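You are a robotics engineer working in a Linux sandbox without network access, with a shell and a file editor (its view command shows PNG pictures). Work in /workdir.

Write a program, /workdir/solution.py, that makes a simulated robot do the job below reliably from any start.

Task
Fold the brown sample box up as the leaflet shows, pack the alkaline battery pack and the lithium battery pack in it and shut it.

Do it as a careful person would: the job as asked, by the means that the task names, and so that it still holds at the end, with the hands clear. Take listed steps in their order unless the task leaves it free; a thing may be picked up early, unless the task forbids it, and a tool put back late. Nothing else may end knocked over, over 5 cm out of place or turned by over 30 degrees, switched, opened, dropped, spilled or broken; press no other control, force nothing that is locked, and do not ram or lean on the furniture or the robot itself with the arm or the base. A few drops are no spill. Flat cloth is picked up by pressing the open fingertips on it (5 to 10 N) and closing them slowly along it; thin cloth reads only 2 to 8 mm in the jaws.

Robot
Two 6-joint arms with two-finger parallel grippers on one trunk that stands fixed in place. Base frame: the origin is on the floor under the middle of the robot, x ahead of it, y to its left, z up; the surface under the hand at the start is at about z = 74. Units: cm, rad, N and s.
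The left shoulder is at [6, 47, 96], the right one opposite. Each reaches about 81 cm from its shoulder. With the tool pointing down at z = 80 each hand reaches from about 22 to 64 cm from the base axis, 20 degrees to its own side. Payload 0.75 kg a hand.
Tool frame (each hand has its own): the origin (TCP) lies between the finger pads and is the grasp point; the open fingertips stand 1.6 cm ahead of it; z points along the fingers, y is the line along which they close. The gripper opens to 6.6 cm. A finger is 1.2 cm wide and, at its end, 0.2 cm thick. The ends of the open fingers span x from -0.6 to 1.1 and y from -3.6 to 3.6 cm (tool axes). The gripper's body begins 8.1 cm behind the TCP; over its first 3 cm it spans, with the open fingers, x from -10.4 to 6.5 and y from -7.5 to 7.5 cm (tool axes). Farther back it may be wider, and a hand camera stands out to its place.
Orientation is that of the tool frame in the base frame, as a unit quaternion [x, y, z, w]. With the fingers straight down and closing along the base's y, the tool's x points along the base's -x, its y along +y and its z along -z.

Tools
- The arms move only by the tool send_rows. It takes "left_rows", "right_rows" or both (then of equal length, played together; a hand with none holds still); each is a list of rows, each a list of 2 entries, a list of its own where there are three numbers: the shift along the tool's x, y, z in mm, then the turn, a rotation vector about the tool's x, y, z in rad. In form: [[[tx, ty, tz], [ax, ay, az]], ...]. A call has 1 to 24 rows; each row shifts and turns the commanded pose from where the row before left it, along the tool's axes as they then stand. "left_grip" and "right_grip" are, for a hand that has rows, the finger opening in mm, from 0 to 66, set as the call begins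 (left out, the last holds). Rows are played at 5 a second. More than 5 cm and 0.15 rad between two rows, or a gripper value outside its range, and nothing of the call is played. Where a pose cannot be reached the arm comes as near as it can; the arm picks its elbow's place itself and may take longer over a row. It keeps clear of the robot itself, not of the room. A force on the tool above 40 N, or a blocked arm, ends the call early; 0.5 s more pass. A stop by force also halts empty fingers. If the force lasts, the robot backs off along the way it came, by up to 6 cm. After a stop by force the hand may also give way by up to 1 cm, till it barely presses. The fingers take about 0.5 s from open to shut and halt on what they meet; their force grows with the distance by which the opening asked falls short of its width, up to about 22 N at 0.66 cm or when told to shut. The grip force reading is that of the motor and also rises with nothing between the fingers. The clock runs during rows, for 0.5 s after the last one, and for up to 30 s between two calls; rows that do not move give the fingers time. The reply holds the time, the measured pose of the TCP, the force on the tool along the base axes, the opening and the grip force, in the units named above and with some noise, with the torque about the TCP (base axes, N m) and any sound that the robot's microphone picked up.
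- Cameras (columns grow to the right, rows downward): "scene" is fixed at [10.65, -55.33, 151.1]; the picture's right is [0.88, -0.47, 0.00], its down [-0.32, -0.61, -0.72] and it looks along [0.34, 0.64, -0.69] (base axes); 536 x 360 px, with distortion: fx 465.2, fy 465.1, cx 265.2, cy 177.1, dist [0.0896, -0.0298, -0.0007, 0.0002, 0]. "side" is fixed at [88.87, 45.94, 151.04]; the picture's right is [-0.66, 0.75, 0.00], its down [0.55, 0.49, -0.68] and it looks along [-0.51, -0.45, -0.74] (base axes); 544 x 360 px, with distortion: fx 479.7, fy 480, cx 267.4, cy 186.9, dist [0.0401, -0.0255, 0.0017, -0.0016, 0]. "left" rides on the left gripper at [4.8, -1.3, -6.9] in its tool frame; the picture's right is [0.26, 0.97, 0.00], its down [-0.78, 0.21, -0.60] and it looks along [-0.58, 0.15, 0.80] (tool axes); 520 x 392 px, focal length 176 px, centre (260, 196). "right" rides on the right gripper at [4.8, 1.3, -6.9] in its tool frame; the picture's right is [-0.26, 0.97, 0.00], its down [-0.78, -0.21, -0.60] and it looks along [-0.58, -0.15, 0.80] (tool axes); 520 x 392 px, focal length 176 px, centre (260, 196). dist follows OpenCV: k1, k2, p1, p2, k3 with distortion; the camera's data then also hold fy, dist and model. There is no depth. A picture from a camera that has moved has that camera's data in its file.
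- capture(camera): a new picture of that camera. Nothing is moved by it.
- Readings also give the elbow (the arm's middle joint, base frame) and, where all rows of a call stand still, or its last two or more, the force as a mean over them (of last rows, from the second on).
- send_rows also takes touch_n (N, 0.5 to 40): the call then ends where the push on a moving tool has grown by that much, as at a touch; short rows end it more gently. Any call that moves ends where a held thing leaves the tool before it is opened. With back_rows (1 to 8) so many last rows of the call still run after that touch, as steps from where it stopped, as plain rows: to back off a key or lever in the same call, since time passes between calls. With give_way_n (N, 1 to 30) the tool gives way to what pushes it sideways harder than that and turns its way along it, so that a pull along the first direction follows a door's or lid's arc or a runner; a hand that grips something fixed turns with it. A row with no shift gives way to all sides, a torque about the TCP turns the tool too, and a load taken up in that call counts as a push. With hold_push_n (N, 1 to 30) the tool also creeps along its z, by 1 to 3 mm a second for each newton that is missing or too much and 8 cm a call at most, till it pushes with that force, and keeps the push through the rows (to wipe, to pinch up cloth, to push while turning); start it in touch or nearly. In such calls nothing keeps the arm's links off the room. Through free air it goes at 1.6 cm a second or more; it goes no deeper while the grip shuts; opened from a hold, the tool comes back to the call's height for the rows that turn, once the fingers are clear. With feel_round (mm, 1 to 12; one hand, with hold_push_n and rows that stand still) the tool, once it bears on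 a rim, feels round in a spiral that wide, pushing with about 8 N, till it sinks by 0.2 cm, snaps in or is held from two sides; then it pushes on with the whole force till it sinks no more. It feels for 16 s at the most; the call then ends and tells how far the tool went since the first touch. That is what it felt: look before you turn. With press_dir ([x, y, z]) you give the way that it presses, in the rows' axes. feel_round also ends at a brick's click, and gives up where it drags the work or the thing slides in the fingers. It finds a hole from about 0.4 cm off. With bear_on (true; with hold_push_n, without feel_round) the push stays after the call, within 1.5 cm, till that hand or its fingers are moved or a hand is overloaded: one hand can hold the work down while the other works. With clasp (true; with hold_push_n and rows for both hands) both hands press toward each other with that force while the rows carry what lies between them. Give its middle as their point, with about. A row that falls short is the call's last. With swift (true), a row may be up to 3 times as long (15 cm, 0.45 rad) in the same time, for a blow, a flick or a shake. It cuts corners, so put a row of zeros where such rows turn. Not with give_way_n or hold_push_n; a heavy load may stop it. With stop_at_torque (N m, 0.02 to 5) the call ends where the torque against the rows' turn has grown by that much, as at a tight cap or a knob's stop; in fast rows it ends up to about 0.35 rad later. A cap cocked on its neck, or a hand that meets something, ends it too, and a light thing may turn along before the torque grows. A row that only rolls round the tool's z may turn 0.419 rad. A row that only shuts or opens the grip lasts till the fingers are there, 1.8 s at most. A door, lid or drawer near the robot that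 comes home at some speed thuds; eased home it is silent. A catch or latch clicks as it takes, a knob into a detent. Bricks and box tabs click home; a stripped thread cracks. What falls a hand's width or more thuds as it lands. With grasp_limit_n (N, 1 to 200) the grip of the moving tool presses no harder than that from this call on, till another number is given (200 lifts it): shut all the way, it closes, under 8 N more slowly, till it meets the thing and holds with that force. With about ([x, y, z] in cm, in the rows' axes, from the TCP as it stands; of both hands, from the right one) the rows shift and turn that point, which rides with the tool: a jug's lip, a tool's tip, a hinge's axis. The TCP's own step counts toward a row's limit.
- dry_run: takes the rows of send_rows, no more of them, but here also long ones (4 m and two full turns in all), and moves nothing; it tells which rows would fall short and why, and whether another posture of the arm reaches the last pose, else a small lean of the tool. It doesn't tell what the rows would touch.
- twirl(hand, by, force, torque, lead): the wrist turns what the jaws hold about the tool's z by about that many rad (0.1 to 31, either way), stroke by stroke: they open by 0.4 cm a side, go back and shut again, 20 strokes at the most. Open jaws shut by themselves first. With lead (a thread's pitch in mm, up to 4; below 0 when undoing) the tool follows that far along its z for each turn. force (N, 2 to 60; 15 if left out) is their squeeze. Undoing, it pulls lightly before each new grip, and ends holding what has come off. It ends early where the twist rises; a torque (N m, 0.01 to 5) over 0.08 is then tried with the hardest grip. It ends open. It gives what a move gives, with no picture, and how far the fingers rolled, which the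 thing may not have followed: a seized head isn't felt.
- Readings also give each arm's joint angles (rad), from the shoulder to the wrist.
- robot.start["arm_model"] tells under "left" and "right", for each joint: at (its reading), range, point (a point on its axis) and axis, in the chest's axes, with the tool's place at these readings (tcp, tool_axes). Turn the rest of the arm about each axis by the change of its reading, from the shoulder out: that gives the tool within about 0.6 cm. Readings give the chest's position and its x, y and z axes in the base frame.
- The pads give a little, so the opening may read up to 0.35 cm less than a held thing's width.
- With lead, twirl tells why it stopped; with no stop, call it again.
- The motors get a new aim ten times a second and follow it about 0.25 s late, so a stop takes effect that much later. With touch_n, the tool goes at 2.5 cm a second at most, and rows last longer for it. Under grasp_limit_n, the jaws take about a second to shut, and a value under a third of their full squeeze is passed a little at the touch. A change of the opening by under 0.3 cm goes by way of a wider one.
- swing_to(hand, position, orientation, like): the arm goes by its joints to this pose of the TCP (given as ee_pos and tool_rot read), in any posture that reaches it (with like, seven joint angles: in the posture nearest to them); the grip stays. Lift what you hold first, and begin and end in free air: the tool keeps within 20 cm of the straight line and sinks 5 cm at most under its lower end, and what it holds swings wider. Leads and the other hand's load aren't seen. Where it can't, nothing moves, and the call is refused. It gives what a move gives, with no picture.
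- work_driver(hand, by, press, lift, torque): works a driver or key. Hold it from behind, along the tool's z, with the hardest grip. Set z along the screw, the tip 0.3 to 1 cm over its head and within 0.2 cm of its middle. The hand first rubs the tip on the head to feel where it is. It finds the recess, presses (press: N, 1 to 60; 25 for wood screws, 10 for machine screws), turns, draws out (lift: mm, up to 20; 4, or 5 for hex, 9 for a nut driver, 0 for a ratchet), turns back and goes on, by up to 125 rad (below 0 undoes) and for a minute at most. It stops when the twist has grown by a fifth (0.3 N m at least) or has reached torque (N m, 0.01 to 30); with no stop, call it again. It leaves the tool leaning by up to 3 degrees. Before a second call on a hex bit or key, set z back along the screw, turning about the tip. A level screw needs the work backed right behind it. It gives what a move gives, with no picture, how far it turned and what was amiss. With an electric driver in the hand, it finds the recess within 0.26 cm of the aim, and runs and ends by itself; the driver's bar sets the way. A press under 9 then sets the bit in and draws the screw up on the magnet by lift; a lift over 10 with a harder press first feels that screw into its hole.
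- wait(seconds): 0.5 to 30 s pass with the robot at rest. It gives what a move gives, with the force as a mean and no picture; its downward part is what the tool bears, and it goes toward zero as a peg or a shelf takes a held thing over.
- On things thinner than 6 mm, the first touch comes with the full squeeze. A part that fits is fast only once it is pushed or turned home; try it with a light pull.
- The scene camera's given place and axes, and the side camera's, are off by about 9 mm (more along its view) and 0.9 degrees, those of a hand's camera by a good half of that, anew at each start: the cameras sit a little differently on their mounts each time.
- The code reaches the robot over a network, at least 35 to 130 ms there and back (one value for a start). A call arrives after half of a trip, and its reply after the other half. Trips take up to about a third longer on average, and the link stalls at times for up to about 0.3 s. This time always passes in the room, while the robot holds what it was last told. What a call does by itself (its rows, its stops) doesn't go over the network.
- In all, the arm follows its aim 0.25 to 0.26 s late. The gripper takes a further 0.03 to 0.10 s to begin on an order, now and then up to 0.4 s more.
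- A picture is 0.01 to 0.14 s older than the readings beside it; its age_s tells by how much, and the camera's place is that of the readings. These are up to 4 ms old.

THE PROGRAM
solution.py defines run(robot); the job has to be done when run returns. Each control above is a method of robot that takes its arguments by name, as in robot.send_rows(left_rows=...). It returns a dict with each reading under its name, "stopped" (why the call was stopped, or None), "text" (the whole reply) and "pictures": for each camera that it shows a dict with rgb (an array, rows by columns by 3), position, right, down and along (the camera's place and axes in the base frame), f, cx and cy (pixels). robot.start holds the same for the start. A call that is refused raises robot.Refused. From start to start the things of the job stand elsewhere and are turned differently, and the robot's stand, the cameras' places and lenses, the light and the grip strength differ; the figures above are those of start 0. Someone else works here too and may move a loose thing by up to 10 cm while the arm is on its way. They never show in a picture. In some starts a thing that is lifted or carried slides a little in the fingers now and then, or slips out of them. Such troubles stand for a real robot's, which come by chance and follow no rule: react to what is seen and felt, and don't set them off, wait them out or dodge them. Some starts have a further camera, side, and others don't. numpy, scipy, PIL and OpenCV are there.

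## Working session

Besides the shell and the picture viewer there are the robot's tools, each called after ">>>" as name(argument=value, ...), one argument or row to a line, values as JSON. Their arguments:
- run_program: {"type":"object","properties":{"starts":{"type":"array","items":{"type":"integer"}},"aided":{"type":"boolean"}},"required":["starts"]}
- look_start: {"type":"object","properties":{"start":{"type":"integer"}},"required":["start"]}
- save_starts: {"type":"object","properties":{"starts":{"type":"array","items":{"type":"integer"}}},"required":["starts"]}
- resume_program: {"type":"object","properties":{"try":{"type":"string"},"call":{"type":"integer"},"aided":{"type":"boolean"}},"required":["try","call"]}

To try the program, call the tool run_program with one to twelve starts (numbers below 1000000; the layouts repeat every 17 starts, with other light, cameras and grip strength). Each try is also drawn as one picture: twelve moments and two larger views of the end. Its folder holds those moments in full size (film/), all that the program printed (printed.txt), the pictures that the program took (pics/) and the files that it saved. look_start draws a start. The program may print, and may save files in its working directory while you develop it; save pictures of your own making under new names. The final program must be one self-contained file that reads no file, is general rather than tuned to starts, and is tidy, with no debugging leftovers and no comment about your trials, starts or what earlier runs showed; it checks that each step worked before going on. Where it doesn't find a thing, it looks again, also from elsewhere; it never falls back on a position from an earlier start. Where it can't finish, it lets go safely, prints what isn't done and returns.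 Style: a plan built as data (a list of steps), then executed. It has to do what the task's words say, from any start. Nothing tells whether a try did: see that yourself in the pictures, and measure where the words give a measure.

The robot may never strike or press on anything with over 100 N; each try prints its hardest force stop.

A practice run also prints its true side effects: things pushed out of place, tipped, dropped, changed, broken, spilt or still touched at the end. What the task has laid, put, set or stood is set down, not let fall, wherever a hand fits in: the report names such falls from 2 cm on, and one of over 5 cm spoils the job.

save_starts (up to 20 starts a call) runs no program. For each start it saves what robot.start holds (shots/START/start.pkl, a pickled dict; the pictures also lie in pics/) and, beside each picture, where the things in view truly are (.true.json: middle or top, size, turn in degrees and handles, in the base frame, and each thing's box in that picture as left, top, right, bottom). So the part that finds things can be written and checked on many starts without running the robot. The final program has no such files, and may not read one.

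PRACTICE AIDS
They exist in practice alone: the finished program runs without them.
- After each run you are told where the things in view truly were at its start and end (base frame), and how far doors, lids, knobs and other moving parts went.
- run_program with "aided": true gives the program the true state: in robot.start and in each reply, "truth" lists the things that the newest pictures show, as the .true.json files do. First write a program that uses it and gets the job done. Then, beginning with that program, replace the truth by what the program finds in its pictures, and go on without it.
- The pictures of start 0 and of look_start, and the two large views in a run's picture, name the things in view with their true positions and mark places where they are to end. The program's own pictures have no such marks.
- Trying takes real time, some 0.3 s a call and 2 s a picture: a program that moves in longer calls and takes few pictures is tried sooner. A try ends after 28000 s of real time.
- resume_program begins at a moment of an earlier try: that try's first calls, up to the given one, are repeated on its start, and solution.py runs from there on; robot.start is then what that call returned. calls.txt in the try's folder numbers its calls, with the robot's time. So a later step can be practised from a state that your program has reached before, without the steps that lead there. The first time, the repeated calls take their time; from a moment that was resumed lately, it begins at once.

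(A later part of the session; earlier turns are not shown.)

```bash
cd /workdir/dev; sed -n 261,500p h_steps.py
```

```text
                break
            for width, z, down, force in ((1.4, 0.6, 4, 200), (1.4, 1.7, 0, 200), (0, 1.7, 0, 200), (0, 0.6, 14, 9), (0, 0.6, 10, 200)):
                squeeze(width, z, down, force)
            self.rig.wait(2)
        self.follow(hand, Aim(self.rig.tool(hand), 1.0), Aim(pose(0.3 * EZ) @ self.rig.tool(hand), 1.0))
        self.follow(hand, *[Aim(self.rig.tool(hand))] * 3, width=3.0)
        self.follow(hand, *self.rise(hand, 7))
        for hinge, angle in zip(ROLL, LATCHED if self.rig.clicks > clicks else SPRUNG):
            self.world.expect(hinge, angle, 3)
        self.hoped = dict(zip(ROLL, LATCHED))
        self.check(hand, -14, spread=3)
        self.seated = False

    def front_locked(self):
        return self.angle("front") > 78 and sum(self.roll_angles()) > 245

    def press_roll(self):
        """Press the locked roll down square, which seats its tabs."""
        stance = Stance(EY, width=3.0)
        self.hoped = dict.fromkeys([*ROLL, ("side", 1), ("side", -1)], 90)
        self.stand_aside(self.stern, 30, 20)
        self.come(self.bow, stance, (0, -7.0, 5.5))
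        self.look(self.bow)
        self.follow(self.bow, self.aim(stance, (0, -7.0, 4.2), 1.0), self.aim(stance, (0, -7.0, 4.1), 0.5, -22 * EZ))
        self.rig.wait(2)
        self.follow(self.bow, *self.rise(self.bow, 9))
        self.check(self.bow, -14, spread=2)
        self.seated = True

    def roll_seated(self):
        return self.seated and self.front_locked()

    def lid_slope(self):
        return self.angle("back") + self.angle("lid")

    def lid_edge(self):
        return apply(panel_poses(self.world.angles())["flap"], (0, 28.5, CARD / 2))

    def lid_lifted(self):
        return self.lid_edge()[2] > 2.0

    def raise_back(self):
        """Get a finger under the lid's end and fold the back wall up with it."""
        hand, stance, lever = self.stern, Stance(self.near, 0, 40 * EY, 5.5, EY), Lever("back", 18.2)
        self.hoped = {"back": 28, "lid": 8, "flap": 0}
        self.stand_aside(hand, 30)
        self.pin(self.bow, 2.0)
        self.come(hand, stance, self.lid_edge() + 2.5 * EY + 3 * EZ)
        self.look(hand)
        _, y, z = self.lid_edge()
        low = max(z - 2.2, 0.3)
        self.follow(hand, self.aim(stance, (0, y + 1.5, low), 1.5), self.aim(stance, (0, y - 1.6, low), 1.0))
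        self.braced(hand, *[self.aim(stance, lever.edge(a), 2.0, 1.5 * lever.ray(a + 90))
                            for a in np.linspace(np.degrees(np.arcsin(low / lever.length)) + 5, 100, 10)])
        self.rig.wait(6)
        self.braced(hand, *[self.aim(stance, lever.edge(a)) for a in (80, 60, 40, 22)],
                    self.aim(stance, lever.edge(22) + 4.5 * EY), self.aim(stance, lever.edge(22) + 5 * EY + 9 * EZ))
        self.check(hand, 30, 20)

    def twist_wing(self, s):
        """Grip a wing by its end and roll the hand about its crease, slanting so that the inner finger clears the lid.

        The lid is raised meanwhile where the wrist would else have to pass through its straight posture."""
        hand, wing, top = self.stern, self.named("wing", s), self.varied(160, 164, 168, 168)

        def lid(rise):
            return panel_poses({"back": self.angle("back") + rise, "lid": self.angle("lid")})["lid"]

        def grip(angle, off=0.0, pace=1.0, raised=True):
            steep = raised * (s == FAR) * (62 - self.lid_slope())
            place = lid(np.interp(angle, (start + 10, max(start + 50, 110)), (0, steep)))
            along, ray = place[:3, 1], cosd(angle) * wing[1] * EX + sind(angle) * place[:3, 2]
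            slant = np.interp(angle, (60, 140), (14, 42))
            ahead = -cosd(slant) * along - sind(slant) * ray
            tip = apply(place, (wing[1] * WING_X, 23.0, CARD / 2)) + 2.1 * ray + 0.6 * ahead + off * along
            return self.aim_at(pointing(tip, ahead, s * ray), pace, by_joints=off > 8)

        self.hoped = {wing: 88, "back": self.angle("back") + 3, "flap": self.angle("flap") - 3}
        self.pin(self.bow, 2.0, self.room[s] - 2.2 * (s == FAR))
        start = self.angle(wing)
        self.follow(hand, *self.rise(hand, 12), grip(start, 10, 3.0))
        self.follow(hand, grip(start, 7.5, 3.0), width=2.6, free=True)
        self.look(hand)
        start = self.angle(wing)
        self.follow(hand, grip(start, 4, 3.0), grip(start))
        self.follow(hand, *[grip(start)] * 4, width=0)
        self.braced(hand, *[grip(a) for a in np.linspace(start, top - 20, 8)[1:]])
        self.braced(hand, grip(top - 10))
        self.braced(hand, grip(top))
        self.rig.wait(5)
        self.braced(hand, *[grip(a) for a in np.linspace(top, 100, 5)[1:]], grip(90, raised=False))
        tool, way = self.rig.tool(hand), (self.world.box() @ lid(0))[:3, 1]
        self.follow(hand, *[Aim(tool)] * 3, Aim(pose(4 * way) @ tool, 1.5), Aim(pose(7 * way) @ tool), width=1.8)
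        self.check(hand, 30, 20)

    def crimp_flap(self):
        """Grip the flap and bend it over at the fingertips. The spring that is left in it will hold the lid shut."""
        hand, lever = self.stern, Lever("back", FLAP_Y - END_Y)
        start = self.lid_slope()
        slope = max(start + self.angle("flap"), 45)

        def grip(angle, slope, along=0.5, force=0.0):
            return self.aim(Stance(self.near, 0, (90 - slope) * EY), self.flap_crease(angle) + along * lever.ray(slope), 1.5,
                            -force * lever.ray(angle + 90))

        self.hoped = {"flap": 60, "back": 20, "lid": 4}
        self.pin(self.bow, 2.0)
        self.come(hand, Stance(self.near, 0, (90 - slope) * EY, 4.5), self.flap_crease(start) + 4.5 * lever.ray(slope - 8), 14)
        self.look(hand)
        self.follow(hand, grip(start, slope))
        self.follow(hand, *[grip(start, slope)] * 4, width=0)
        self.braced(hand, grip(start, slope + 20, force=1.5), grip(18, 125 + 5 * self.attempt, force=1.5))
        self.rig.wait(5)
        self.braced(hand, grip(25, 86))
        self.follow(hand, *[grip(25, 86)] * 3, grip(25, 86, 5.0), width=4)
        self.check(hand, 30, 20)

    def flap_crease(self, slope):
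        """Where the flap's crease is when the back wall has turned so far that the lid slopes by this angle."""
        lid = self.angle("lid")
        return apply(panel_poses({"back": slope - lid, "lid": lid})["lid"], hinge_point("flap"))

    def lid_down(self):
        return self.lid_slope() > 167

    def lid_home(self):
        return self.lid_slope() > 177 - self.attempt

    def shut(self):
        self.expect_lid_shut()
        if self.lower_lid() and self.tuck_flap():
            self.press_home()
        self.check_lid()

    def shut_tight(self):
        """Press a lid that has crept up down again."""
        self.expect_lid_shut()
        self.come(self.stern, BACKING, (0, END_Y + 3, 3), 10)
        self.come(self.bow, self.on_top(5.2), on_lid(90, 90, 13) + 4 * EZ)
        self.look(self.bow)
        self.press_home()
        self.check_lid()

    def expect_lid_shut(self):
        self.hoped, self.feared = dict(zip(LID, SHUT)), [dict(zip(LID, angles)) for angles in OPEN]

    def check_lid(self):
        self.let_go()
        self.stand_aside(self.stern, 16, 20)
        self.check(self.bow, -14, 16, spread=4)

    def hold_by_roll(self):
        """Hold the box by the top of its front wall, and draw it to its place."""
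        self.hold(self.bow, 0, -7.2, width=4.0, back=38, surface=WALL + CARD)
        self.slide(self.bow, BENCH)

    def lower_lid(self):
        """Get the fingertips under the lid's end and push it over. Tells whether its wings went between the sides."""
        hand, stance = self.stern, Stance(EY, -60, width=4.0)
        self.stand_aside(hand, 30, 20)
        self.hold_by_roll()
        back, lid = self.angle("back"), self.angle("lid")

        def tip(back, lid):
            slope = back + lid
            return on_lid(back, lid, LID_LENGTH) - 3.2 * rolled(180 - max(slope, 48)) - np.interp(slope, (70, 110), (1.3, 0)) * EZ

        def push(back, lid, pace, force):
            return self.aim(stance, tip(back, lid), pace, force * rolled(90 - back - lid))

        self.come(hand, stance, tip(back, lid) + 6 * EY + 2 * EZ, 12)
        self.follow(hand, self.aim(stance, tip(back, lid) + 4 * EY - 0.7 * EZ), self.aim(stance, tip(back, lid) - 0.7 * EZ, 1.5))
        self.braced(hand, *[push(a, lid, 2.0, 1.5) for a in np.linspace(back, 90, 7)[1:]],
                    *[push(90, a, 2.0, 2) for a in np.linspace(lid, 38, 4)[1:]])
        for angle in (46, 53, 60):
            self.braced(hand, push(90, angle, 0.7, 3))
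            if np.linalg.norm(self.where(hand, stance) - tip(90, angle)) > 1.3:
                return False
        self.rig.wait(4)
        self.world.expect("back", 90, 2)
        self.world.expect("lid", 61, 4)
        return True

    def behind(self, gap, force=0.0, pace=0.6):
        return self.aim(BACKING, (0, END_Y + CARD + gap, 2.8), pace, -force * EY)

    def on_top(self, width):
        """One fingertip on the lid, the other clear of the front wall."""
        return Stance(self.near, 0, -5 * EY, width, EY)

    def tuck_flap(self):
        """Cradle the lid's front edge, push the flap in against the other hand and lead it down behind the front wall.

        Tells whether it went down; a flap that lands on the wall is lifted and pushed in farther."""
        hand, stance = self.bow, Stance(self.near, 0, -17 * EY, 3.4, -EY)

        def spot(lid, flap):
            return on_lid(90, lid, LID_LENGTH, flap, 1.5)

        def cradle(lid, flap, force, pace=0.5, shift=NONE):
            return self.aim(stance, spot(lid, flap) + shift, pace, force * EY - 2 * EZ * (force > 0))

        self.follow(hand, self.aim(*self.holding.pop(hand), 1.0), self.aim(Stance(EY, 40, width=4.0), (0, -13.5, 6), 1.5))
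        self.follow(hand, self.aim(stance, (0, -13.5, 12), by_joints=True), width=3.4, free=True)
        self.look(hand)
        flap = self.angle("flap")
        self.follow(hand, cradle(61, flap, 0, 2.0, 1.5 * EZ - 0.6 * EY), cradle(66, flap, 0))
        self.follow(self.stern, *self.rise(self.stern, 11), self.aim(BACKING, (0, 11, 8)), self.behind(1.6, pace=3.0), self.behind(0))
        for force in (2, 4, 6):
            self.rig.move({hand: [cradle(67, 85, force - 0.5), cradle(70, 104, force)], self.stern: [self.behind(0, 1 + force)]})
            self.follow(hand, cradle(82, 102, force))
            if self.where(hand, stance)[2] < spot(82, 102)[2] + 0.55:
                self.follow(hand, self.aim(self.on_top(3.4), on_lid(90, 82, 12.9), 0.5, -2 * EZ))
                self.follow(hand, self.aim(self.on_top(5.2), on_lid(90, 84, 13), 0.5, -2 * EZ), width=5.2)
                return True
            self.follow(hand, cradle(66, 80, 0))
        return False

    def press_home(self):
        """Hold the lid down and the back wall upright till their creases have given."""
        self.rig.move({self.bow: [self.aim(self.on_top(5.2), on_lid(90, 90, 13), 0.5, -8 * EZ)], self.stern: [self.behind(0, 4)]})
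        self.rig.wait(30)
        self.follow(self.bow, *self.rise(self.bow, 10))
        self.follow(self.stern, self.behind(0, 1, 0.1), self.behind(1, pace=0.15), self.behind(3, pace=1.0))

    def let_go(self):
        """Open the fingers a little and back both hands off, first along their fingers and then up."""
        for hand in sorted(HANDS, key=lambda hand: hand in self.holding):
            tool = self.rig.tool(hand)
            if hand not in self.holding and tool[2, 3] < TABLE_Z + 18:
                self.follow(hand, *[Aim(tool)] * 3, Aim(tool @ pose(-5 * EZ), 1.5), width=min(self.rig.widths[hand] + 1.2, 6.6))
            if aims := self.rise(hand, 12):
                self.follow(hand, *aims)
```

```bash
cd /workdir/dev; cat e_move.py; cat st.sh
```

```text
# ---------------------------------------------------------------- moving

STIFFNESS = np.array([150, 265, 230, 40, 50, 30]) * 100.0    # N cm / rad
FRICTION = np.radians([0.2, 0.35, 0.58, 0.3, 0.33, 0.3])
LOADED_FRICTION = np.radians([0, 1.0, 0, 0, 0, 0])
DROOP = np.radians([0, 1.4, 0.9, 0, 0, 0])


class Aim:
    """A pose that a tool is to truly reach, at so many cm a row, pressing with a force (N, base axes)."""

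    def __init__(self, tool, pace=3.0, press=(0, 0, 0), by_joints=False):
        self.tool, self.pace, self.press, self.by_joints = tool, pace, np.array(press, float), by_joints


class Arm:
    """Turns aims into rows, leading each joint by the angle that its friction holds it back."""

    def __init__(self, world, hand, q):
        self.world, self.hand, self.chain = world, hand, world.chains[hand]
        self.lag = np.zeros((2, 6))
        self.restart(q, self.chain.forward(q))

    def restart(self, q, command):
        self.q, self.command, self.way, self.press = q, command, np.zeros(6), np.zeros(3)

    def lead(self, q, way, press):
        levers = self.chain.weight_levers(q)
        tool, points, axes = self.chain.links(q)
        torque = np.cross(axes, apply(tool, [TIP_X, 0, TIP_Z]) - points) @ press
        learnt = (self.lag[0] * (1 - way) + self.lag[1] * (1 + way)) / 2
        return way * (FRICTION + LOADED_FRICTION * np.abs(levers)) - DROOP * levers + learnt + torque / STIFFNESS

    def posture(self, tool):
        """The readings for a tool pose, with the elbow up and the wrist bent down, and the miss."""
        heading = np.arctan2(*(tool[:2, 3] - self.chain.points[0, :2])[::-1])
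        roll = (heading - np.arctan2(*-tool[1::-1, 0]) + np.pi) % (2 * np.pi) - np.pi
        sign = self.chain.axes[0, 2]
        guess = np.array([sign * heading, 0.3, 1.2, 0, 1.4, sign * np.clip(roll, -2.6, 2.6)])
        return self.world.readings_for(self.hand, tool, guess)

    def at_ease(self, tool):
        """Whether the arm reaches a pose with room to spare."""
        q, miss = self.posture(tool)
        points = self.chain.links(q)[1]
        return (miss < 0.1 and np.linalg.norm(points[4] - points[1]) < 58.8 and abs(q[4]) > 0.3
                and min((q - self.chain.low).min(), (self.chain.high - q).min()) > 0.15)

    def stations(self, aims, q):
        """The joint readings and force for each row along the aims."""
        here, press, out = self.world.tool(self.hand, q), self.press, []
        for aim in aims:
            d = gap(here, aim.tool)
            if aim.by_joints:
                goal, miss = self.posture(aim.tool)
                if miss > 0.3:
                    raise Failed(f"the {self.hand} hand cannot reach {np.round(aim.tool[:3, 3], 1)}")
                count = int(max(np.linalg.norm(d[:3]) / aim.pace, np.abs(goal - q).max() / 0.125)) + 1
                out += [(p, aim.press) for p in np.linspace(q, goal, count + 1)[1:]]
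                here, press, q = aim.tool, aim.press, goal
                continue
            count = int(np.ceil(max(np.linalg.norm(d[:3]) / aim.pace, np.linalg.norm(d[3:]) / min(0.11, 0.1 * aim.pace),
                                    np.linalg.norm(aim.press - press) / 4, 0.5)))
            for share in np.arange(1, count + 1) / count:
                q, miss = self.world.readings_for(self.hand, blend(here, aim.tool, share), q)
                if miss > 0.3:
                    raise Failed(f"the {self.hand} hand cannot reach {np.round(aim.tool[:3, 3], 1)}")
                out.append((q, press + share * (aim.press - press)))
            here, press = aim.tool, aim.press
        return out

    def commands(self, stations, q):
        """The commanded poses that bring the arm from readings q through the stations."""
        out, way = [], self.way
        for target, press in stations:
            way = np.clip(way + (target - q) / 0.001, -1, 1)
            q = target
            out.append((self.chain.forward(q + self.lead(q, way, press)), q, way, press))
        return out

    def learn(self, before, q):
        """Take in how far the joints that just ran freely have fallen short."""
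        ran = (np.abs(self.way) == 1) & ((q - before) * self.way > 0.004)
        short = np.clip(self.q - q, -0.01, 0.01) * ran
        self.lag += 0.5 * short * np.array([self.way < 0, self.way > 0])


def row_between(a, b):
    step = inverse(a) @ b
    return [(10 * step[:3, 3]).tolist(), rotvec_of(step[:3, :3]).tolist()]


class Rig:
    """The robot, driven by true poses."""

    def __init__(self, robot):
        self.robot, self.carrying, self.clicks = robot, False, 0
        self.world = World(robot.start)
        self.casts = {camera: colour_cast(picture["rgb"]) for camera, picture in robot.start["pictures"].items()}
        self.read(robot.start)
        self.arms = {hand: Arm(self.world, hand, self.joints[hand]) for hand in HANDS}

    def read(self, reply):
        self.reply = reply
        self.clicks += str(reply.get("heard")).count("click")
        self.joints = {hand: np.array(reply[hand + "_joint angles"])[JOINTS] for hand in HANDS}
        self.widths = {hand: reply[hand + "_gripper_width"] for hand in HANDS}

    def tool(self, hand):
        return self.world.tool(hand, self.joints[hand])

    def measured(self, hand):
        return pose(self.reply[hand + "_ee_pos"], Rotation.from_quat(self.reply[hand + "_tool_rot"]).as_matrix())

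    def wait(self, seconds):
        self.read(self.robot.wait(seconds=seconds))

    def view(self, camera, reply=None):
        picture = (reply or self.robot.capture(camera=camera))["pictures"][camera]
        return View(camera, picture, self.casts[camera], self.joints, self.widths)

    def swing(self, hand, target):
        """Go through free air by the joints; afterwards the commanded pose is known."""
        arm = self.arms[hand]
        q, _ = arm.posture(target)
        command = arm.chain.forward(q)
        try:
            self.read(self.robot.swing_to(hand=hand, position=command[:3, 3].tolist(),
                                          orientation=Rotation.from_matrix(command[:3, :3]).as_quat().tolist(),
                                          like=np.insert(q, 2, 0).tolist()))
        except self.robot.Refused:
            return
        arm.restart(q, command)

    def move(self, aims, grips=None, free=False, **options):
        """Play {hand: [Aim, ...]} together; grips gives {hand: opening in cm}."""
        plans = {hand: arm.commands(arm.stations(aims[hand], self.joints[hand]), self.joints[hand]) if hand in aims
                 else [(arm.command, arm.q, arm.way, arm.press)] for hand, arm in self.arms.items()}
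        rows = [{hand: plan[min(i, len(plan) - 1)] for hand, plan in plans.items()}
                for i in range(max(len(plan) for plan in plans.values()))]
        options.update({hand + "_grip": min(10 * width, 66) for hand, width in (grips or {}).items()})
        while rows:
            before, rows = self.joints, self.shortened(rows)
            hands = [hand for hand in HANDS if hand in aims or not np.allclose(rows[-1][hand][0], self.arms[hand].command)]
            rows = rows[self.play(hands, rows[:24], options):]
            for hand in aims if free else ():
                self.arms[hand].learn(before[hand], self.joints[hand])

    def shortened(self, rows):
        """The same rows, with those that are too long cut up."""
        last, out = {hand: arm.command for hand, arm in self.arms.items()}, []
        for row in rows:
            steps = [gap(last[hand], state[0]) for hand, state in row.items()]
            count = int(max(max(np.linalg.norm(d[:3]) / 4.8, np.linalg.norm(d[3:]) / 0.145) for d in steps)) + 1
            for share in np.arange(1, count + 1) / count:
                out.append({hand: (blend(last[hand], state[0], share), *state[1:]) for hand, state in row.items()})
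            last = {hand: state[0] for hand, state in row.items()}
        return out

    def play(self, hands, rows, options):
        """Send rows and tell how many were done. Card that slides out between the fingers only interrupts them."""
        call = dict(options)
        for hand in hands:
            commands = [self.arms[hand].command] + [row[hand][0] for row in rows]
            call[hand + "_rows"] = [row_between(a, b) for a, b in zip(commands, commands[1:])]
        try:
            self.read(self.robot.send_rows(**call))
        except self.robot.Refused as refusal:
            raise Failed(f"a move was refused: {refusal}") from None
        for hand in hands:
            arm = self.arms[hand]
            arm.command, arm.q, arm.way, arm.press = rows[-1][hand]
        trouble = self.reply["stopped"] or ("out of reach" in self.reply["text"] and "out of reach")
        if not trouble:
            return len(rows)
        for hand in HANDS if self.reply["stopped"] else hands:
            self.arms[hand].restart(self.joints[hand], self.measured(hand))
        row = re.search(r"row (\d+).*left the tool", trouble)
        if row is None or self.carrying:
            raise Failed(f"a move was stopped: {trouble}")
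        return min(int(row[1]), len(rows)) - 1
#!/bin/bash
# st.sh RUN_START step [maxlines]: the log of one step
awk -v s=$2 '/^STEP/{on=($2==s)} on' /workdir/runs/$1*/log.txt | grep -v 'stops so far\|joints allow' | sed -E 's/ e[+-][+-]:-?[0-9]+//g; s/ t[0-9]+ / /' | cut -c1-${W:-130} | head -${3:-40}
```

```bash
cd /workdir/dev; W=150 ./st.sh 057_start68 2 90
```

```text
STEP 2 lift the near side off the table attempt 0 #66 38.1 1.5 -179 | 
   look 0.3 -0.0 -0.8 err[] #72 38.1 1.5 -179 | 
   look 0.1 0.3 -0.6 err[] #75 38.1 1.5 -179 | 
  r 9.1 0.0 0.6 e 0.2 -0.2 0.1 F -3 -7 17 #76 38.1 1.5 -179 | 
  l -10.2 -0.0 0.7 e 0.0 -0.1 0.2 F 14 -13 14 #77 38.1 1.4 -179 | 
  l -9.4 -0.0 0.7 e 0.2 -0.5 0.2 F -30 10 -3 #78 37.9 1.2 -178 | 
  l -2.8 -0.0 15.6 e 1.8 0.0 -1.7 F -13 10 -2 #79 37.9 1.2 -178 tilt4 | s+:4
  l -10.4 -0.0 9.4 e -0.5 -0.1 -0.3 F -4 4 -4 #81 38.0 1.3 -178 tilt4 | s+:4
   check 0.3 0.0 -0.6 err[] #88 38.0 1.2 -178 | s+:8
STEP 2 lift the near side off the table attempt 1 #88 38.0 1.2 -178 | s+:8
   look 0.4 0.0 -1.0 err[] #91 38.0 1.2 -178 | s+:8
   look 0.3 0.1 -0.7 err[] #94 38.0 1.2 -178 | s+:8
  r 9.1 0.0 0.6 e 0.2 -0.1 0.0 F -1 -1 16 #95 37.9 1.3 -178 tilt5 | s+:5
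  l -10.2 -0.0 0.7 e -0.1 -0.0 0.1 F 13 -13 13 #96 38.0 1.3 -178 tilt1 | 
  l -9.4 -0.0 0.7 e 0.3 -0.4 0.2 F -30 11 -4 #97 37.9 1.3 -177 tilt2 | 
  l -2.8 0.0 15.6 e 1.5 -0.3 -2.0 F -19 15 -3 #98 35.0 1.3 -176 tilt47 | B:8 s+:30 s-:14
  l -10.4 0.0 9.4 e -0.6 -0.2 0.2 F 1 -1 -6 #100 37.8 1.3 -177 tilt3 | s+:3
   check 0.4 -0.0 -1.0 err[] #106 37.9 1.3 -177 | s+:8
STEP 2 lift the near side off the table attempt 2 #106 37.9 1.3 -177 | s+:8
   look 0.3 -0.1 -1.2 err[] #109 37.9 1.3 -177 | s+:8
   look 0.4 0.1 -1.3 err[] #112 37.9 1.3 -177 | s+:8
  r 9.1 -0.0 0.6 e 0.1 -0.2 -0.0 F 0 2 20 #113 37.8 1.5 -177 tilt6 | s+:6
  l -10.2 0.0 0.7 e -0.3 0.1 0.2 F -1 -0 5 #114 37.9 1.5 -177 tilt1 | 
  l -9.4 0.0 0.7 e 0.3 -0.2 0.2 F -29 12 -5 #115 37.9 1.1 -176 tilt2 | 
  !! 116 stopped in row 17 (right hand): the force on the tool passed its limit at 40 N (the readings are from after th
PRINT lift the near side off the table: a move was stopped: stopped in row 17 (right hand): the force on the tool passed its limit at 40 N (the readin
   check 0.4 0.2 -0.9 err[] #126 37.5 1.0 -177 | s+:10
STEP 2 lift the near side off the table attempt 3 #126 37.5 1.0 -177 | s+:10
   look 0.4 0.1 -1.4 err[] #129 37.5 1.0 -177 | s+:10
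   look 0.4 0.1 -1.2 err[] #132 37.5 1.0 -177 | s+:10
  r 9.1 -0.0 0.6 e 0.2 0.0 0.1 F 1 1 20 #133 37.6 1.1 -177 tilt7 | s+:6
  l -10.2 0.0 0.7 e -0.1 -0.2 0.0 F 17 -16 11 #134 37.6 1.1 -177 tilt1 | 
  l -9.4 0.0 0.7 e 0.1 -0.1 0.2 F -20 7 -4 #135 37.6 1.1 -177 tilt2 | 
  l -2.8 0.0 15.6 e 0.9 -0.2 -1.5 F -19 13 -2 #136 34.9 1.1 -176 tilt47 | B:6 s+:23 s-:15
  l -10.4 0.0 9.4 e -0.1 -0.2 -0.3 F 1 -1 -5 #138 37.6 1.2 -177 tilt3 | 
   check 0.4 0.1 -0.9 err[] #145 37.5 1.0 -177 | s+:8
STEP 2 lift the near side off the table attempt 4 #145 37.5 1.0 -177 | s+:8
   look 0.5 -0.0 -1.2 err[] #148 37.5 1.0 -177 | s+:8
   look 0.5 0.1 -1.2 err[] #151 37.5 1.0 -177 | s+:8
  r 9.1 0.0 0.6 e 0.1 -0.2 0.0 F -1 -1 16 #152 37.5 1.1 -177 tilt6 | s+:6
  l -10.2 -0.0 0.7 e -0.2 -0.1 0.1 F 8 -6 8 #153 37.5 1.1 -177 tilt1 | 
  l -9.4 -0.0 0.7 e 0.3 -0.2 0.2 F -28 12 -4 #154 37.5 0.7 -176 tilt2 | 
  l -2.8 0.0 15.6 e 1.6 -0.1 -2.2 F -19 15 -6 #155 34.7 0.8 -174 tilt47 | B:6 s+:25 s-:17
  l -10.4 -0.0 9.4 e -0.1 0.0 -0.3 F 2 -0 -6 #157 37.4 0.9 -176 tilt3 | s+:3 s-:6
   check 0.4 -0.0 -0.5 err[s-:-5] #164 37.5 0.9 -176 | s+:8 s-:6
STEP 2 lift the near side off the table attempt 5 #164 37.5 0.9 -176 | s+:8 s-:6
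   look 0.6 -0.1 -0.4 err[] #167 37.5 0.9 -176 | s+:8 s-:6
  r -0.0 5.0 0.6 e -0.2 -0.2 -0.0 F 1 0 18 #168 37.6 1.0 -175 | s+:8 s-:6
  r 0.1 4.8 0.5 e 0.1 0.4 0.1 F -11 -10 11 #169 37.3 0.7 -176 | s+:8 s-:6
   look 0.5 -0.0 -1.6 err[] #172 37.2 0.6 -176 | s+:8 s-:6
   look 0.5 0.1 -1.3 err[] #175 37.0 0.3 -176 | s+:8 s-:6
  r 9.1 0.0 0.6 e 0.1 -0.2 0.0 F -1 -3 17 #176 36.9 0.4 -176 tilt10 | s+:6 s-:6
  l -10.2 -0.0 0.7 e -0.2 0.1 0.1 F 4 -6 10 #177 37.0 0.4 -176 tilt1 | s-:6
  l -9.4 0.0 0.7 e 0.3 -0.3 0.4 F -23 8 -5 #178 36.9 0.4 -176 tilt2 | s-:6
  l -2.8 -0.0 15.6 e 1.3 -0.2 -2.3 F -17 15 -7 #179 34.2 0.4 -174 tilt45 | s+:9 s-:21
  l -10.4 -0.0 9.4 e -0.2 0.2 -0.0 F 2 -1 -5 #181 36.3 0.4 -175 tilt19 | s+:5 s-:9
   check 0.5 -0.1 -0.7 err[F:5] #187 36.8 0.5 -176 | s+:8 s-:9
PRINT STOPPED 6 attempts were in vain ['lift the near side off the table']
```

View /workdir/runs/057_start68/film.png

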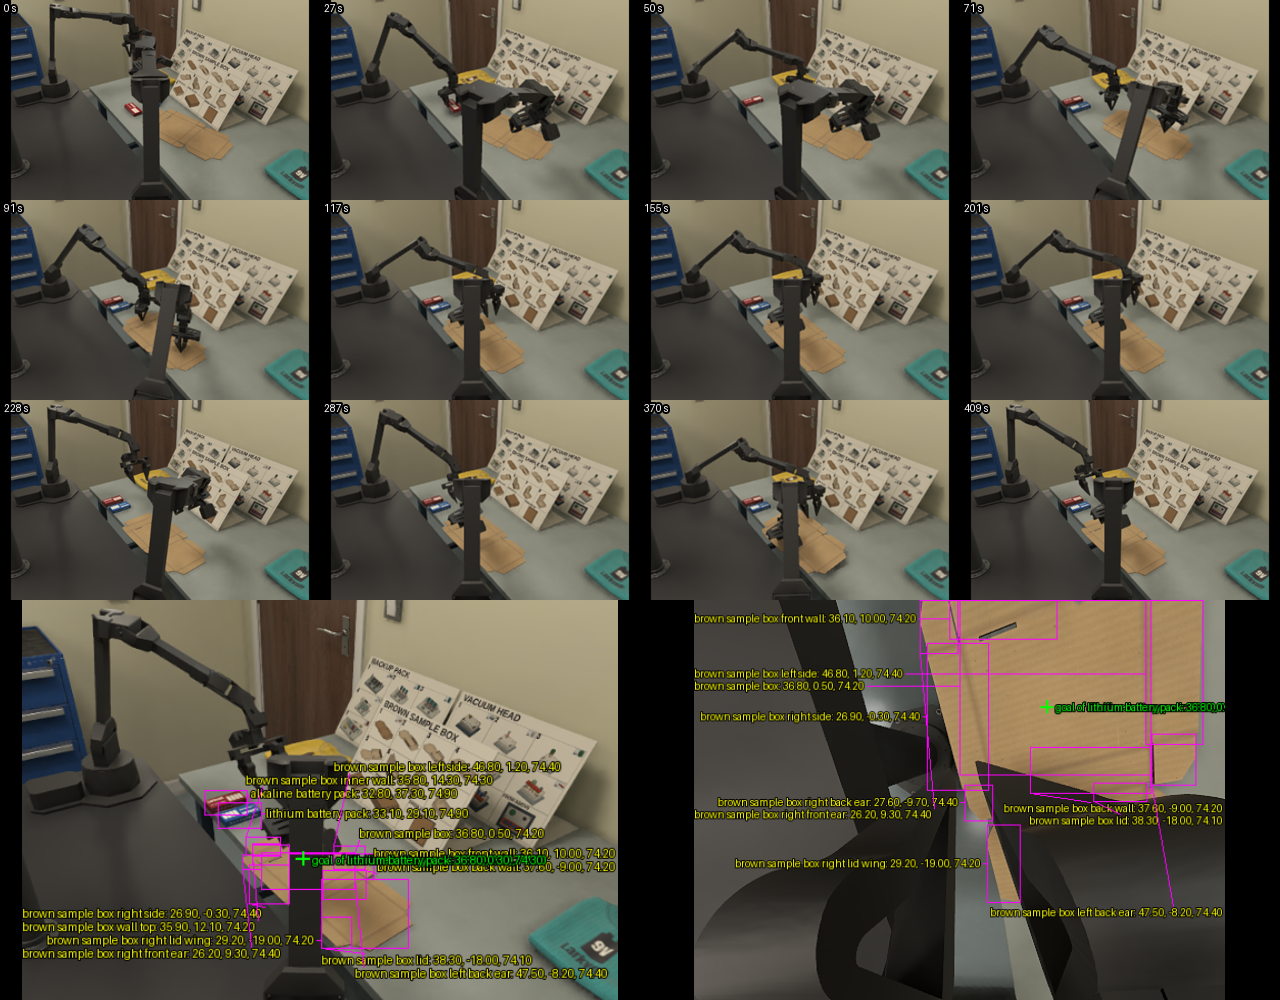

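```bash
cd /workdir/dev; for s in 69 70 71 72 73 74 75 76 77 78 84; do echo "== $s"; for st in 2 3; do W=110 ./st.sh 057_start$s $st 60 | grep -v 'look\|PRINT' | grep 'STEP\|15.6 e\|!!\|check\| 9.1 \| -9.1 ' | sed -E 's/lift the (near|far) side off the table attempt//' | cut -c1-92; done; done
```

```text
== 69
STEP 2  0 #77 38.0 1.8 179 | 
  r 9.1 -0.0 0.6 e 0.1 0.0 -0.2 F -2 -4 18 #87 38.0 1.8 179 | 
  l -2.8 -0.0 15.6 e 0.1 -0.6 -0.1 F -21 10 7 #90 35.1 1.6 -180 tilt46 | F:3 B:14 L:6 s+:46 
   check -0.2 0.3 -0.6 err[w+:-4] #99 37.6 1.5 -179 | s+:15
STEP 3  0 #99 37.6 1.5 -179 | s+:15
  r -9.1 2.0 0.6 e -0.1 -0.2 -0.0 F -4 -3 16 #112 38.3 1.5 -179 | s+:15
   check -0.1 0.2 -0.1 err[s+:-5] #124 37.9 1.0 -178 | s+:24 s-:17
== 70
STEP 2  0 #62 38.8 0.4 180 | 
  r 9.1 0.0 0.6 e 0.0 -0.0 -0.1 F -5 -7 18 #72 38.8 0.4 180 | 
  l -2.8 -0.0 15.6 e 2.1 0.3 -1.8 F -14 12 -2 #75 38.4 0.4 -179 tilt3 | s+:3
   check 0.1 0.1 -0.7 err[] #84 38.3 0.4 -178 | s+:8
STEP 2  1 #84 38.3 0.4 -178 | s+:8
  r 9.1 0.0 0.6 e -0.1 0.1 -0.1 F -6 -10 16 #91 38.4 0.4 -179 tilt6 | s+:6
  l -2.8 -0.0 15.6 e 1.2 -0.2 -1.5 F -18 14 -1 #94 35.4 0.4 -178 tilt49 | F:3 B:16 L:6 s+:49
   check 0.2 0.1 -0.5 err[] #103 38.2 0.4 -177 | s+:19
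STEP 3  0 #103 38.2 0.4 -177 | s+:19
  !! 108 stopped in row 6 (right hand): the force on the tool passed its limit at 40 N (the 
   check 0.4 0.2 -0.1 err[] #120 38.2 0.4 -177 | s+:19
STEP 3  1 #120 38.2 0.4 -177 | s+:19
  r -9.1 2.0 0.6 e -0.1 -0.1 -0.1 F 6 4 17 #128 38.1 0.4 -177 | s+:19
   check 0.4 0.1 0.3 err[] #140 37.8 0.0 -178 | s+:24 s-:16
== 71
STEP 2  0 #56 37.5 2.1 180 | 
  r 9.1 -0.0 0.6 e -0.0 0.0 -0.1 F 3 5 20 #66 37.5 2.1 180 | 
  l -2.8 0.0 15.6 e -0.1 -0.5 -0.2 F -19 7 5 #69 34.8 1.9 -179 tilt45 | F:3 B:14 L:5 s+:45 w
   check 0.5 -0.2 -0.6 err[] #78 37.2 2.0 -179 | s+:15
STEP 3  0 #78 37.2 2.0 -179 | s+:15
  r -9.1 2.0 0.6 e -0.0 0.0 0.1 F 1 1 20 #91 37.4 1.9 -178 | s+:15
  !! 93 stopped in row 5 (left hand): the force on the tool passed its limit at 40 N (the re
   check 0.8 0.1 -0.7 err[] #105 37.3 1.9 -178 | s+:15
STEP 3  1 #105 37.3 1.9 -178 | s+:15
  r -9.1 2.0 0.6 e -0.1 -0.0 0.2 F 4 2 19 #113 37.3 1.9 -178 | s+:15
  !! 115 stopped in row 5 (left hand): the force on the tool passed its limit at 40 N (the r
   check 0.9 0.1 -0.7 err[s-:-4] #127 37.1 1.9 -178 | s+:17
STEP 3  2 #127 37.1 1.9 -178 | s+:17
  r -9.1 2.0 0.6 e -0.1 -0.2 0.1 F -2 -3 18 #135 37.1 1.9 -178 | s+:17
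   check 0.7 0.0 0.0 err[w-:-6] #147 37.5 1.6 -180 | s+:22 s-:16
== 72
STEP 2  0 #67 38.4 1.0 -180 | 
  r 9.1 -0.0 0.6 e 0.1 -0.2 0.2 F 2 2 18 #77 38.5 1.2 -180 | 
  l -2.8 -0.0 15.6 e 2.1 -0.0 -1.8 F -12 12 -0 #80 38.3 1.3 -178 tilt3 | s+:3
   check -0.6 0.5 0.0 err[] #89 38.3 1.1 -178 | s+:9
STEP 2  1 #89 38.3 1.1 -178 | s+:9
  r 9.1 0.0 0.6 e -0.0 -0.3 0.1 F -1 -7 17 #96 38.2 1.1 -178 tilt6 | s+:6
  l -2.8 -0.0 15.6 e 1.5 -0.3 -1.4 F -17 13 -0 #99 35.2 0.9 -177 tilt49 | F:6 B:16 s+:49 w+:
   check -0.6 0.4 0.5 err[] #108 37.9 0.9 -177 | s+:20
STEP 3  0 #108 37.9 0.9 -177 | s+:20
  r -9.1 2.0 0.6 e -0.1 -0.1 0.1 F 8 4 18 #121 38.8 1.0 -178 | s+:20
   check -0.4 0.6 0.5 err[] #133 38.8 0.7 -179 | s+:25 s-:16
== 73
STEP 2  0 #57 36.6 -2.7 2 | 
  l -9.1 -0.0 0.6 e 0.0 -0.1 -0.1 F -1 0 21 #67 36.6 -2.7 2 | 
  r 2.8 0.0 15.6 e -2.1 -0.2 -1.9 F 12 10 -2 #70 36.2 -2.6 1 tilt3 | s-:3
   check 0.3 -0.2 -0.6 err[w-:-4] #79 36.2 -2.7 1 | s-:7
STEP 2  1 #79 36.2 -2.7 1 | s-:7
  l -9.1 -0.0 0.6 e -0.1 -0.1 -0.0 F -3 2 18 #86 36.3 -2.8 1 tilt5 | s-:6
  r 2.8 -0.0 15.6 e -1.6 -0.5 -1.3 F 16 10 -0 #89 33.1 -2.9 -1 tilt50 | F:3 B:17 L:6 s+:9 s-
   check 0.5 -0.1 -0.8 err[] #98 35.9 -3.0 -1 | B:3 s-:20
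STEP 3  0 #98 35.9 -3.0 -1 | B:3 s-:20
  l 9.1 2.0 0.6 e 0.0 0.0 -0.2 F 6 -5 18 #111 37.9 -3.2 -2 | s-:20
   check 0.5 -0.2 -0.2 err[s+:-5] #123 37.6 -2.9 -2 | B:3 s+:16 s-:26
STEP 3  1 #123 37.6 -2.9 -2 | B:3 s+:16 s-:26
  l 9.1 2.0 0.6 e 0.3 -0.0 -0.2 F 7 -4 21 #131 37.9 -2.9 -2 tilt15 | B:5 s+:15 s-:26
  !! 133 stopped in row 5 (right hand): the force on the tool passed its limit at 40 N (the 
   check 0.6 -0.3 -0.5 err[s+:11] #145 37.0 -2.7 -1 | s+:11 s-:26
== 74
STEP 2  0 #53 38.0 2.1 -179 | 
  r 9.1 -0.0 0.6 e 0.1 0.0 -0.2 F 2 1 18 #63 38.0 2.1 -179 | 
  l -2.8 0.0 15.6 e 0.0 -0.5 -0.1 F -19 9 6 #66 35.1 1.9 -177 tilt46 | F:3 B:14 L:6 s+:46 w+
   check 0.5 -0.0 -0.6 err[] #75 37.7 2.0 -177 | s+:16
STEP 3  0 #75 37.7 2.0 -177 | s+:16
  !! 80 stopped in row 6 (right hand): the force on the tool passed its limit at 40 N (the r
   check 0.7 0.1 -0.1 err[s-:31] #92 37.7 2.0 -177 | s+:16
STEP 3  1 #127 36.6 1.6 -173 | s+:16
  r -9.1 2.0 0.6 e -0.1 -0.1 0.0 F 8 3 18 #140 37.1 1.1 -174 | s+:16
   check 0.6 -0.0 0.1 err[] #152 37.0 0.7 -174 | s+:22 s-:16
== 75
STEP 2  0 #60 37.9 1.9 178 | 
  r 9.1 0.0 0.6 e 0.2 0.1 -0.1 F -2 -3 21 #70 38.0 2.1 178 | 
  l -2.8 0.0 15.6 e 1.9 0.2 -1.6 F -11 11 -1 #73 37.8 2.1 179 tilt3 | s+:4
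   check -0.0 -0.3 -0.9 err[] #82 37.8 2.0 179 | s+:8
STEP 2  1 #82 37.8 2.0 179 | s+:8
  r 9.1 0.0 0.6 e 0.1 -0.2 -0.1 F -2 -6 16 #89 37.8 2.0 178 tilt5 | s+:6
  l -2.8 0.0 15.6 e 1.4 -0.2 -1.4 F -15 9 -1 #92 34.7 1.9 -180 tilt50 | F:3 B:16 L:6 s+:50 w
   check 0.0 -0.2 -1.2 err[] #100 37.5 1.7 -179 | s+:20
STEP 3  0 #100 37.5 1.7 -179 | s+:20
  r -9.1 2.0 0.6 e -0.1 0.1 -0.0 F 7 4 19 #113 37.8 1.7 -179 | s+:20
   check 0.2 -0.1 -0.4 err[] #125 37.3 1.2 -179 | s+:26 s-:16
== 76
STEP 2  0 #68 38.1 -0.4 -177 | 
  r 9.1 -0.0 0.6 e 0.0 -0.0 -0.1 F -2 -1 20 #78 38.1 -0.4 -177 | 
  l -2.8 0.0 15.6 e 2.3 -0.2 -2.2 F -14 15 -2 #81 37.0 -0.6 -175 | s+:5
   check 0.1 0.6 -0.7 err[] #90 36.7 -0.8 -175 | s+:5
STEP 2  1 #90 36.7 -0.8 -175 | s+:5
  r 9.1 0.0 0.6 e 0.0 0.0 -0.2 F -4 -4 22 #102 36.7 -1.3 -176 tilt3 | s+:3
  l -2.8 0.0 15.6 e 1.0 -0.8 -1.5 F -18 12 2 #105 32.6 -1.3 -173 tilt42 | F:3 B:12 L:5 s+:42
   check 0.2 0.5 -0.2 err[] #114 35.6 -1.2 -174 | s+:16
STEP 3  0 #114 35.6 -1.2 -174 | s+:16
  r -9.1 2.0 0.6 e 0.0 -0.0 0.1 F 7 7 19 #126 38.2 1.4 -179 | s+:16
   check 0.3 0.6 0.2 err[] #138 38.1 1.1 -179 | s+:22 s-:17
== 77
STEP 2  0 #66 38.2 2.1 180 | 
  r 9.1 0.0 0.6 e -0.1 -0.2 -0.1 F 1 1 18 #76 38.3 2.1 180 | 
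  l -2.8 0.0 15.6 e 1.9 0.0 -1.8 F -14 13 -1 #79 37.9 1.8 -179 tilt3 | s+:3
   check -0.1 -0.4 -0.8 err[] #88 38.0 1.9 -179 | s+:8
STEP 2  1 #88 38.0 1.9 -179 | s+:8
  r 9.1 -0.0 0.6 e 0.1 -0.3 -0.0 F -4 -6 20 #95 38.0 2.0 -179 tilt6 | s+:6
  l -2.8 0.0 15.6 e 1.4 -0.3 -1.5 F -18 12 -0 #98 35.1 1.6 -177 tilt49 | F:3 B:16 L:6 s+:49 
   check -0.1 -0.5 -0.4 err[] #107 37.8 1.7 -177 | s+:19
STEP 3  0 #107 37.8 1.7 -177 | s+:19
  r -9.1 2.0 0.6 e -0.1 -0.0 0.1 F 3 2 20 #120 38.0 1.6 -176 | s+:19
   check 0.2 -0.3 0.2 err[] #132 37.7 1.5 -178 | s+:25 s-:17
== 78
STEP 2  0 #65 38.1 1.9 179 | 
  r 9.1 0.0 0.6 e 0.1 -0.1 -0.0 F -1 -2 17 #75 38.1 1.9 179 | 
  l -2.8 0.0 15.6 e 1.3 -0.2 -1.6 F -18 13 -1 #78 35.0 1.6 -179 tilt48 | B:10 L:3 s+:41 s-:1
   check 0.5 -0.2 -0.8 err[] #87 37.7 1.6 -179 | s+:16
STEP 3  0 #87 37.7 1.6 -179 | s+:16
  !! 92 stopped in row 5 (right hand): the force on the tool passed its limit at 40 N (the r
   check 0.6 0.1 -0.5 err[s+:-4 s-:28] #104 37.7 1.6 -179 | s+:16
== 84
STEP 2  0 #67 37.6 2.2 -179 | 
  r 9.1 0.0 0.6 e 0.1 -0.1 -0.1 F -0 -1 17 #77 37.6 2.2 -179 | 
  l -2.8 0.0 15.6 e 0.1 -0.6 0.1 F -18 7 7 #80 34.6 2.1 -177 tilt47 | F:3 B:14 L:6 s+:47 w+:
   check -0.0 -0.8 -1.0 err[w+:-4] #89 37.2 2.2 -177 | s+:16
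STEP 3  0 #89 37.2 2.2 -177 | s+:16
  r -9.1 2.0 0.6 e 0.2 -0.2 -0.2 F -4 -6 18 #102 38.2 2.2 -177 | s+:16
   check -0.2 -0.9 -0.5 err[] #114 38.2 2.1 -179 | s+:23 s-:16
```

```bash
cd /workdir/dev; cat fr.py; cat rec.py; cat devlib.py | head -60
```

```text
# fr.py RUN from to : forces, joints per call
from devlib import *
d=pickle.load(open(glob.glob(f'/workdir/runs/{sys.argv[1]}*/log.pkl')[0],'rb')); L=d['log']
for i in range(int(sys.argv[2]),int(sys.argv[3])+1):
    n,kw,r=L[i]
    if n=='capture': continue
    print(i,n[:4],len(kw.get('left_rows',kw.get('right_rows',[]))),*[f"{h[0]} {np.array(r[h+'_ee_pos']).round(1)} F{np.array(r[h+'_ft_force']).round(0)} q{np.degrees(np.array(r[h+'_joint angles'])[JOINTS]).round().astype(int)}" for h in HANDS if h+'_rows' in kw])


import pickle, traceback, builtins, base64, copy
RESUME = None; SHADOW = True
np.set_printoptions(precision=2, suppress=True, linewidth=200)
LOGF = open('log.txt', 'w')
def say(*a):
    builtins.print(*a, file=LOGF, flush=True)
def print(*a):
    say('PRINT', *a); builtins.print(*[str(x)[:150] for x in a])
class Rec:
    """development wrapper: logs every call"""
    def __init__(s, robot):
        s._r = robot; s.start = robot.start; s.Refused = robot.Refused; s.log = [('start', {}, s._slim(robot.start))]; s.notes = {}; s.truth = {}; s.clock = 0; s.base = 0; s._t(robot.start)
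    def _t(s, r):
        s.clock = r.get('clock', s.clock)
        s.fresh = {t['name'].replace('brown sample box', '').strip(): t for t in r.get('truth', [])}
        for n, t in s.fresh.items():
            o = s.truth.get(n)
            if o and 'yaw' in t and 'centre' in t and t['centre'][2] < 75.3 and np.hypot(*np.subtract(t['centre'], o['centre'])[:2]) > 3.6: say('  JUMP', n[:8], o['centre'], t['centre'], '#%d' % (len(s.log) - 1 + s.base))
        s.truth.update(s.fresh); s.when = getattr(s, 'when', None) if 'when' in s.__dict__ else {}
        s.when.update({TRUE_NAME[n]: len(s.log) - 1 for n in s.fresh if n in TRUE_NAME})
    def _slim(s, r):
        o = {k: v for k, v in r.items() if k not in ('pictures',)}
        o['pictures'] = {c: dict(p) for c, p in r.get('pictures', {}).items()}
        for p in o['pictures'].values():
            p['rgb'] = cv2.imencode('.png', p['rgb'])[1]
        return o
    def __getattr__(s, n):
        def f(**kw):
            r = getattr(s._r, n)(**kw); s.log.append((n, kw, s._slim(r))); s._t(r); s.heard(r); return r
        return f
    def heard(s, r):
        for l in r.get('text', '').split('\n'):
            if l.strip() and not re.match(r'(left|right)(_| joint| elbow)|clock|chest|truth|pict|taken|stops so', l) and 'camera' not in l: say('  !!', len(s.log) - 1 + s.base, l[:110])
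    def save(s):
        pickle.dump({'log': s.log, 'notes': s.notes}, open('log.pkl', 'wb'))
    def hinges(s):
        return {TRUE_NAME[n]: t['now'] for n, t in s.truth.items() if n in TRUE_NAME and 'now' in t}
    def state(s):
        x = s.truth.get('')
        return '#%d t%.0f %s | %s' % (s.base + len(s.log) - 1, s.clock, x and '%.1f %.1f %.0f%s' % (*x['centre'][:2], x['yaw'], ' tilt%s' % x['tilt'] if x['tilt'] else ''), brief(s.hinges()))
def short(h): return {'front': 'F', 'top': 'T', 'inner': 'I', 'back': 'B', 'lid': 'L', 'flap': 'P'}[h] if isinstance(h, str) else h[0][0] + ''.join('+' if k > 0 else '-' for k in h[1:])
def brief(A): return ' '.join('%s:%.0f' % (short(h), A[h]) for h in HINGES if abs(A.get(h, 0)) > 2.5)
TRUE_NAME = {'front wall': 'front', 'wall top': 'top', 'inner wall': 'inner', 'back wall': 'back', 'lid': 'lid', 'lid flap': 'flap'}
for _n, _s in (('right', 1), ('left', -1)):
    TRUE_NAME.update({_n + ' side': ('side', _s), _n + ' lid wing': ('wing', _s), _n + ' front ear': ('ear', _s, -1), _n + ' back ear': ('ear', _s, 1)})
def true_box(T):
    t = T['']; yaw = np.radians(t['yaw']); c = np.array(t['centre'][:2])
    return c[0], c[1], yaw
import pickle, sys, glob, os, numpy as np, cv2
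np.set_printoptions(precision=2,suppress=True,linewidth=200)
D='/workdir/dev/'
def source(files): return ''.join(open(D+f).read() for f in files)
def parts(): return sorted(os.path.basename(f) for f in glob.glob(D+'[a-z]_*.py'))
exec(compile(source(parts()),'sol','exec'))
CASTS={}
def load(run):
    f=glob.glob(f'/workdir/runs/{run}*/log.pkl')[0]; d=pickle.load(open(f,'rb')); L=d['log']; last={}
    for n,kw,r in L:
        for k,v in last.items():
            if k not in('pictures','stopped','text'): r.setdefault(k,v)
        last=r
        for p in r['pictures'].values(): p['rgb']=cv2.imdecode(p['rgb'],1)
    CASTS.update({c:colour_cast(p['rgb']) for c,p in L[0][2]['pictures'].items()})
    return L,d['notes']
def view_of(r,cam):
    return View(cam,r['pictures'][cam],CASTS.get(cam),{h:np.array(r[h+'_joint angles'])[JOINTS] for h in HANDS},{h:r[h+'_gripper_width'] for h in HANDS})
def overlay(w,v,x=None,S=2,mask=True):
    x=w.x if x is None else x
    im=cv2.resize(v.lens['rgb'][...,::-1],None,fx=S,fy=S,interpolation=cv2.INTER_CUBIC); im=(255*(im/255.)**.8).astype(np.uint8)
    m=covered(w,v,w.packs.values()); e=Edges(w,v,x,m)
    for p,k in zip(e.pixels,e.kind): cv2.circle(im,tuple((((p+.5)*S-.5)*4).round().astype(int)),5,[(255,0,0),(0,160,0),(0,0,255)][k],-1,shift=2)
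    if mask: cv2.drawContours(im,cv2.findContours(cv2.resize(m,None,fx=S,fy=S),cv2.RETR_LIST,cv2.CHAIN_APPROX_SIMPLE)[0],-1,(0,255,255),1)
    return im
def sheet(ims,cols,name='a'):
    H=max(i.shape[0] for i in ims);W=max(i.shape[1] for i in ims); out=np.zeros((H*-(-len(ims)//cols),W*cols,3),np.uint8)
    for k,i in enumerate(ims): out[k//cols*H:k//cols*H+i.shape[0],k%cols*W:k%cols*W+i.shape[1]]=i
    cv2.imwrite(f'/workdir/v/{name}.png',out)
```

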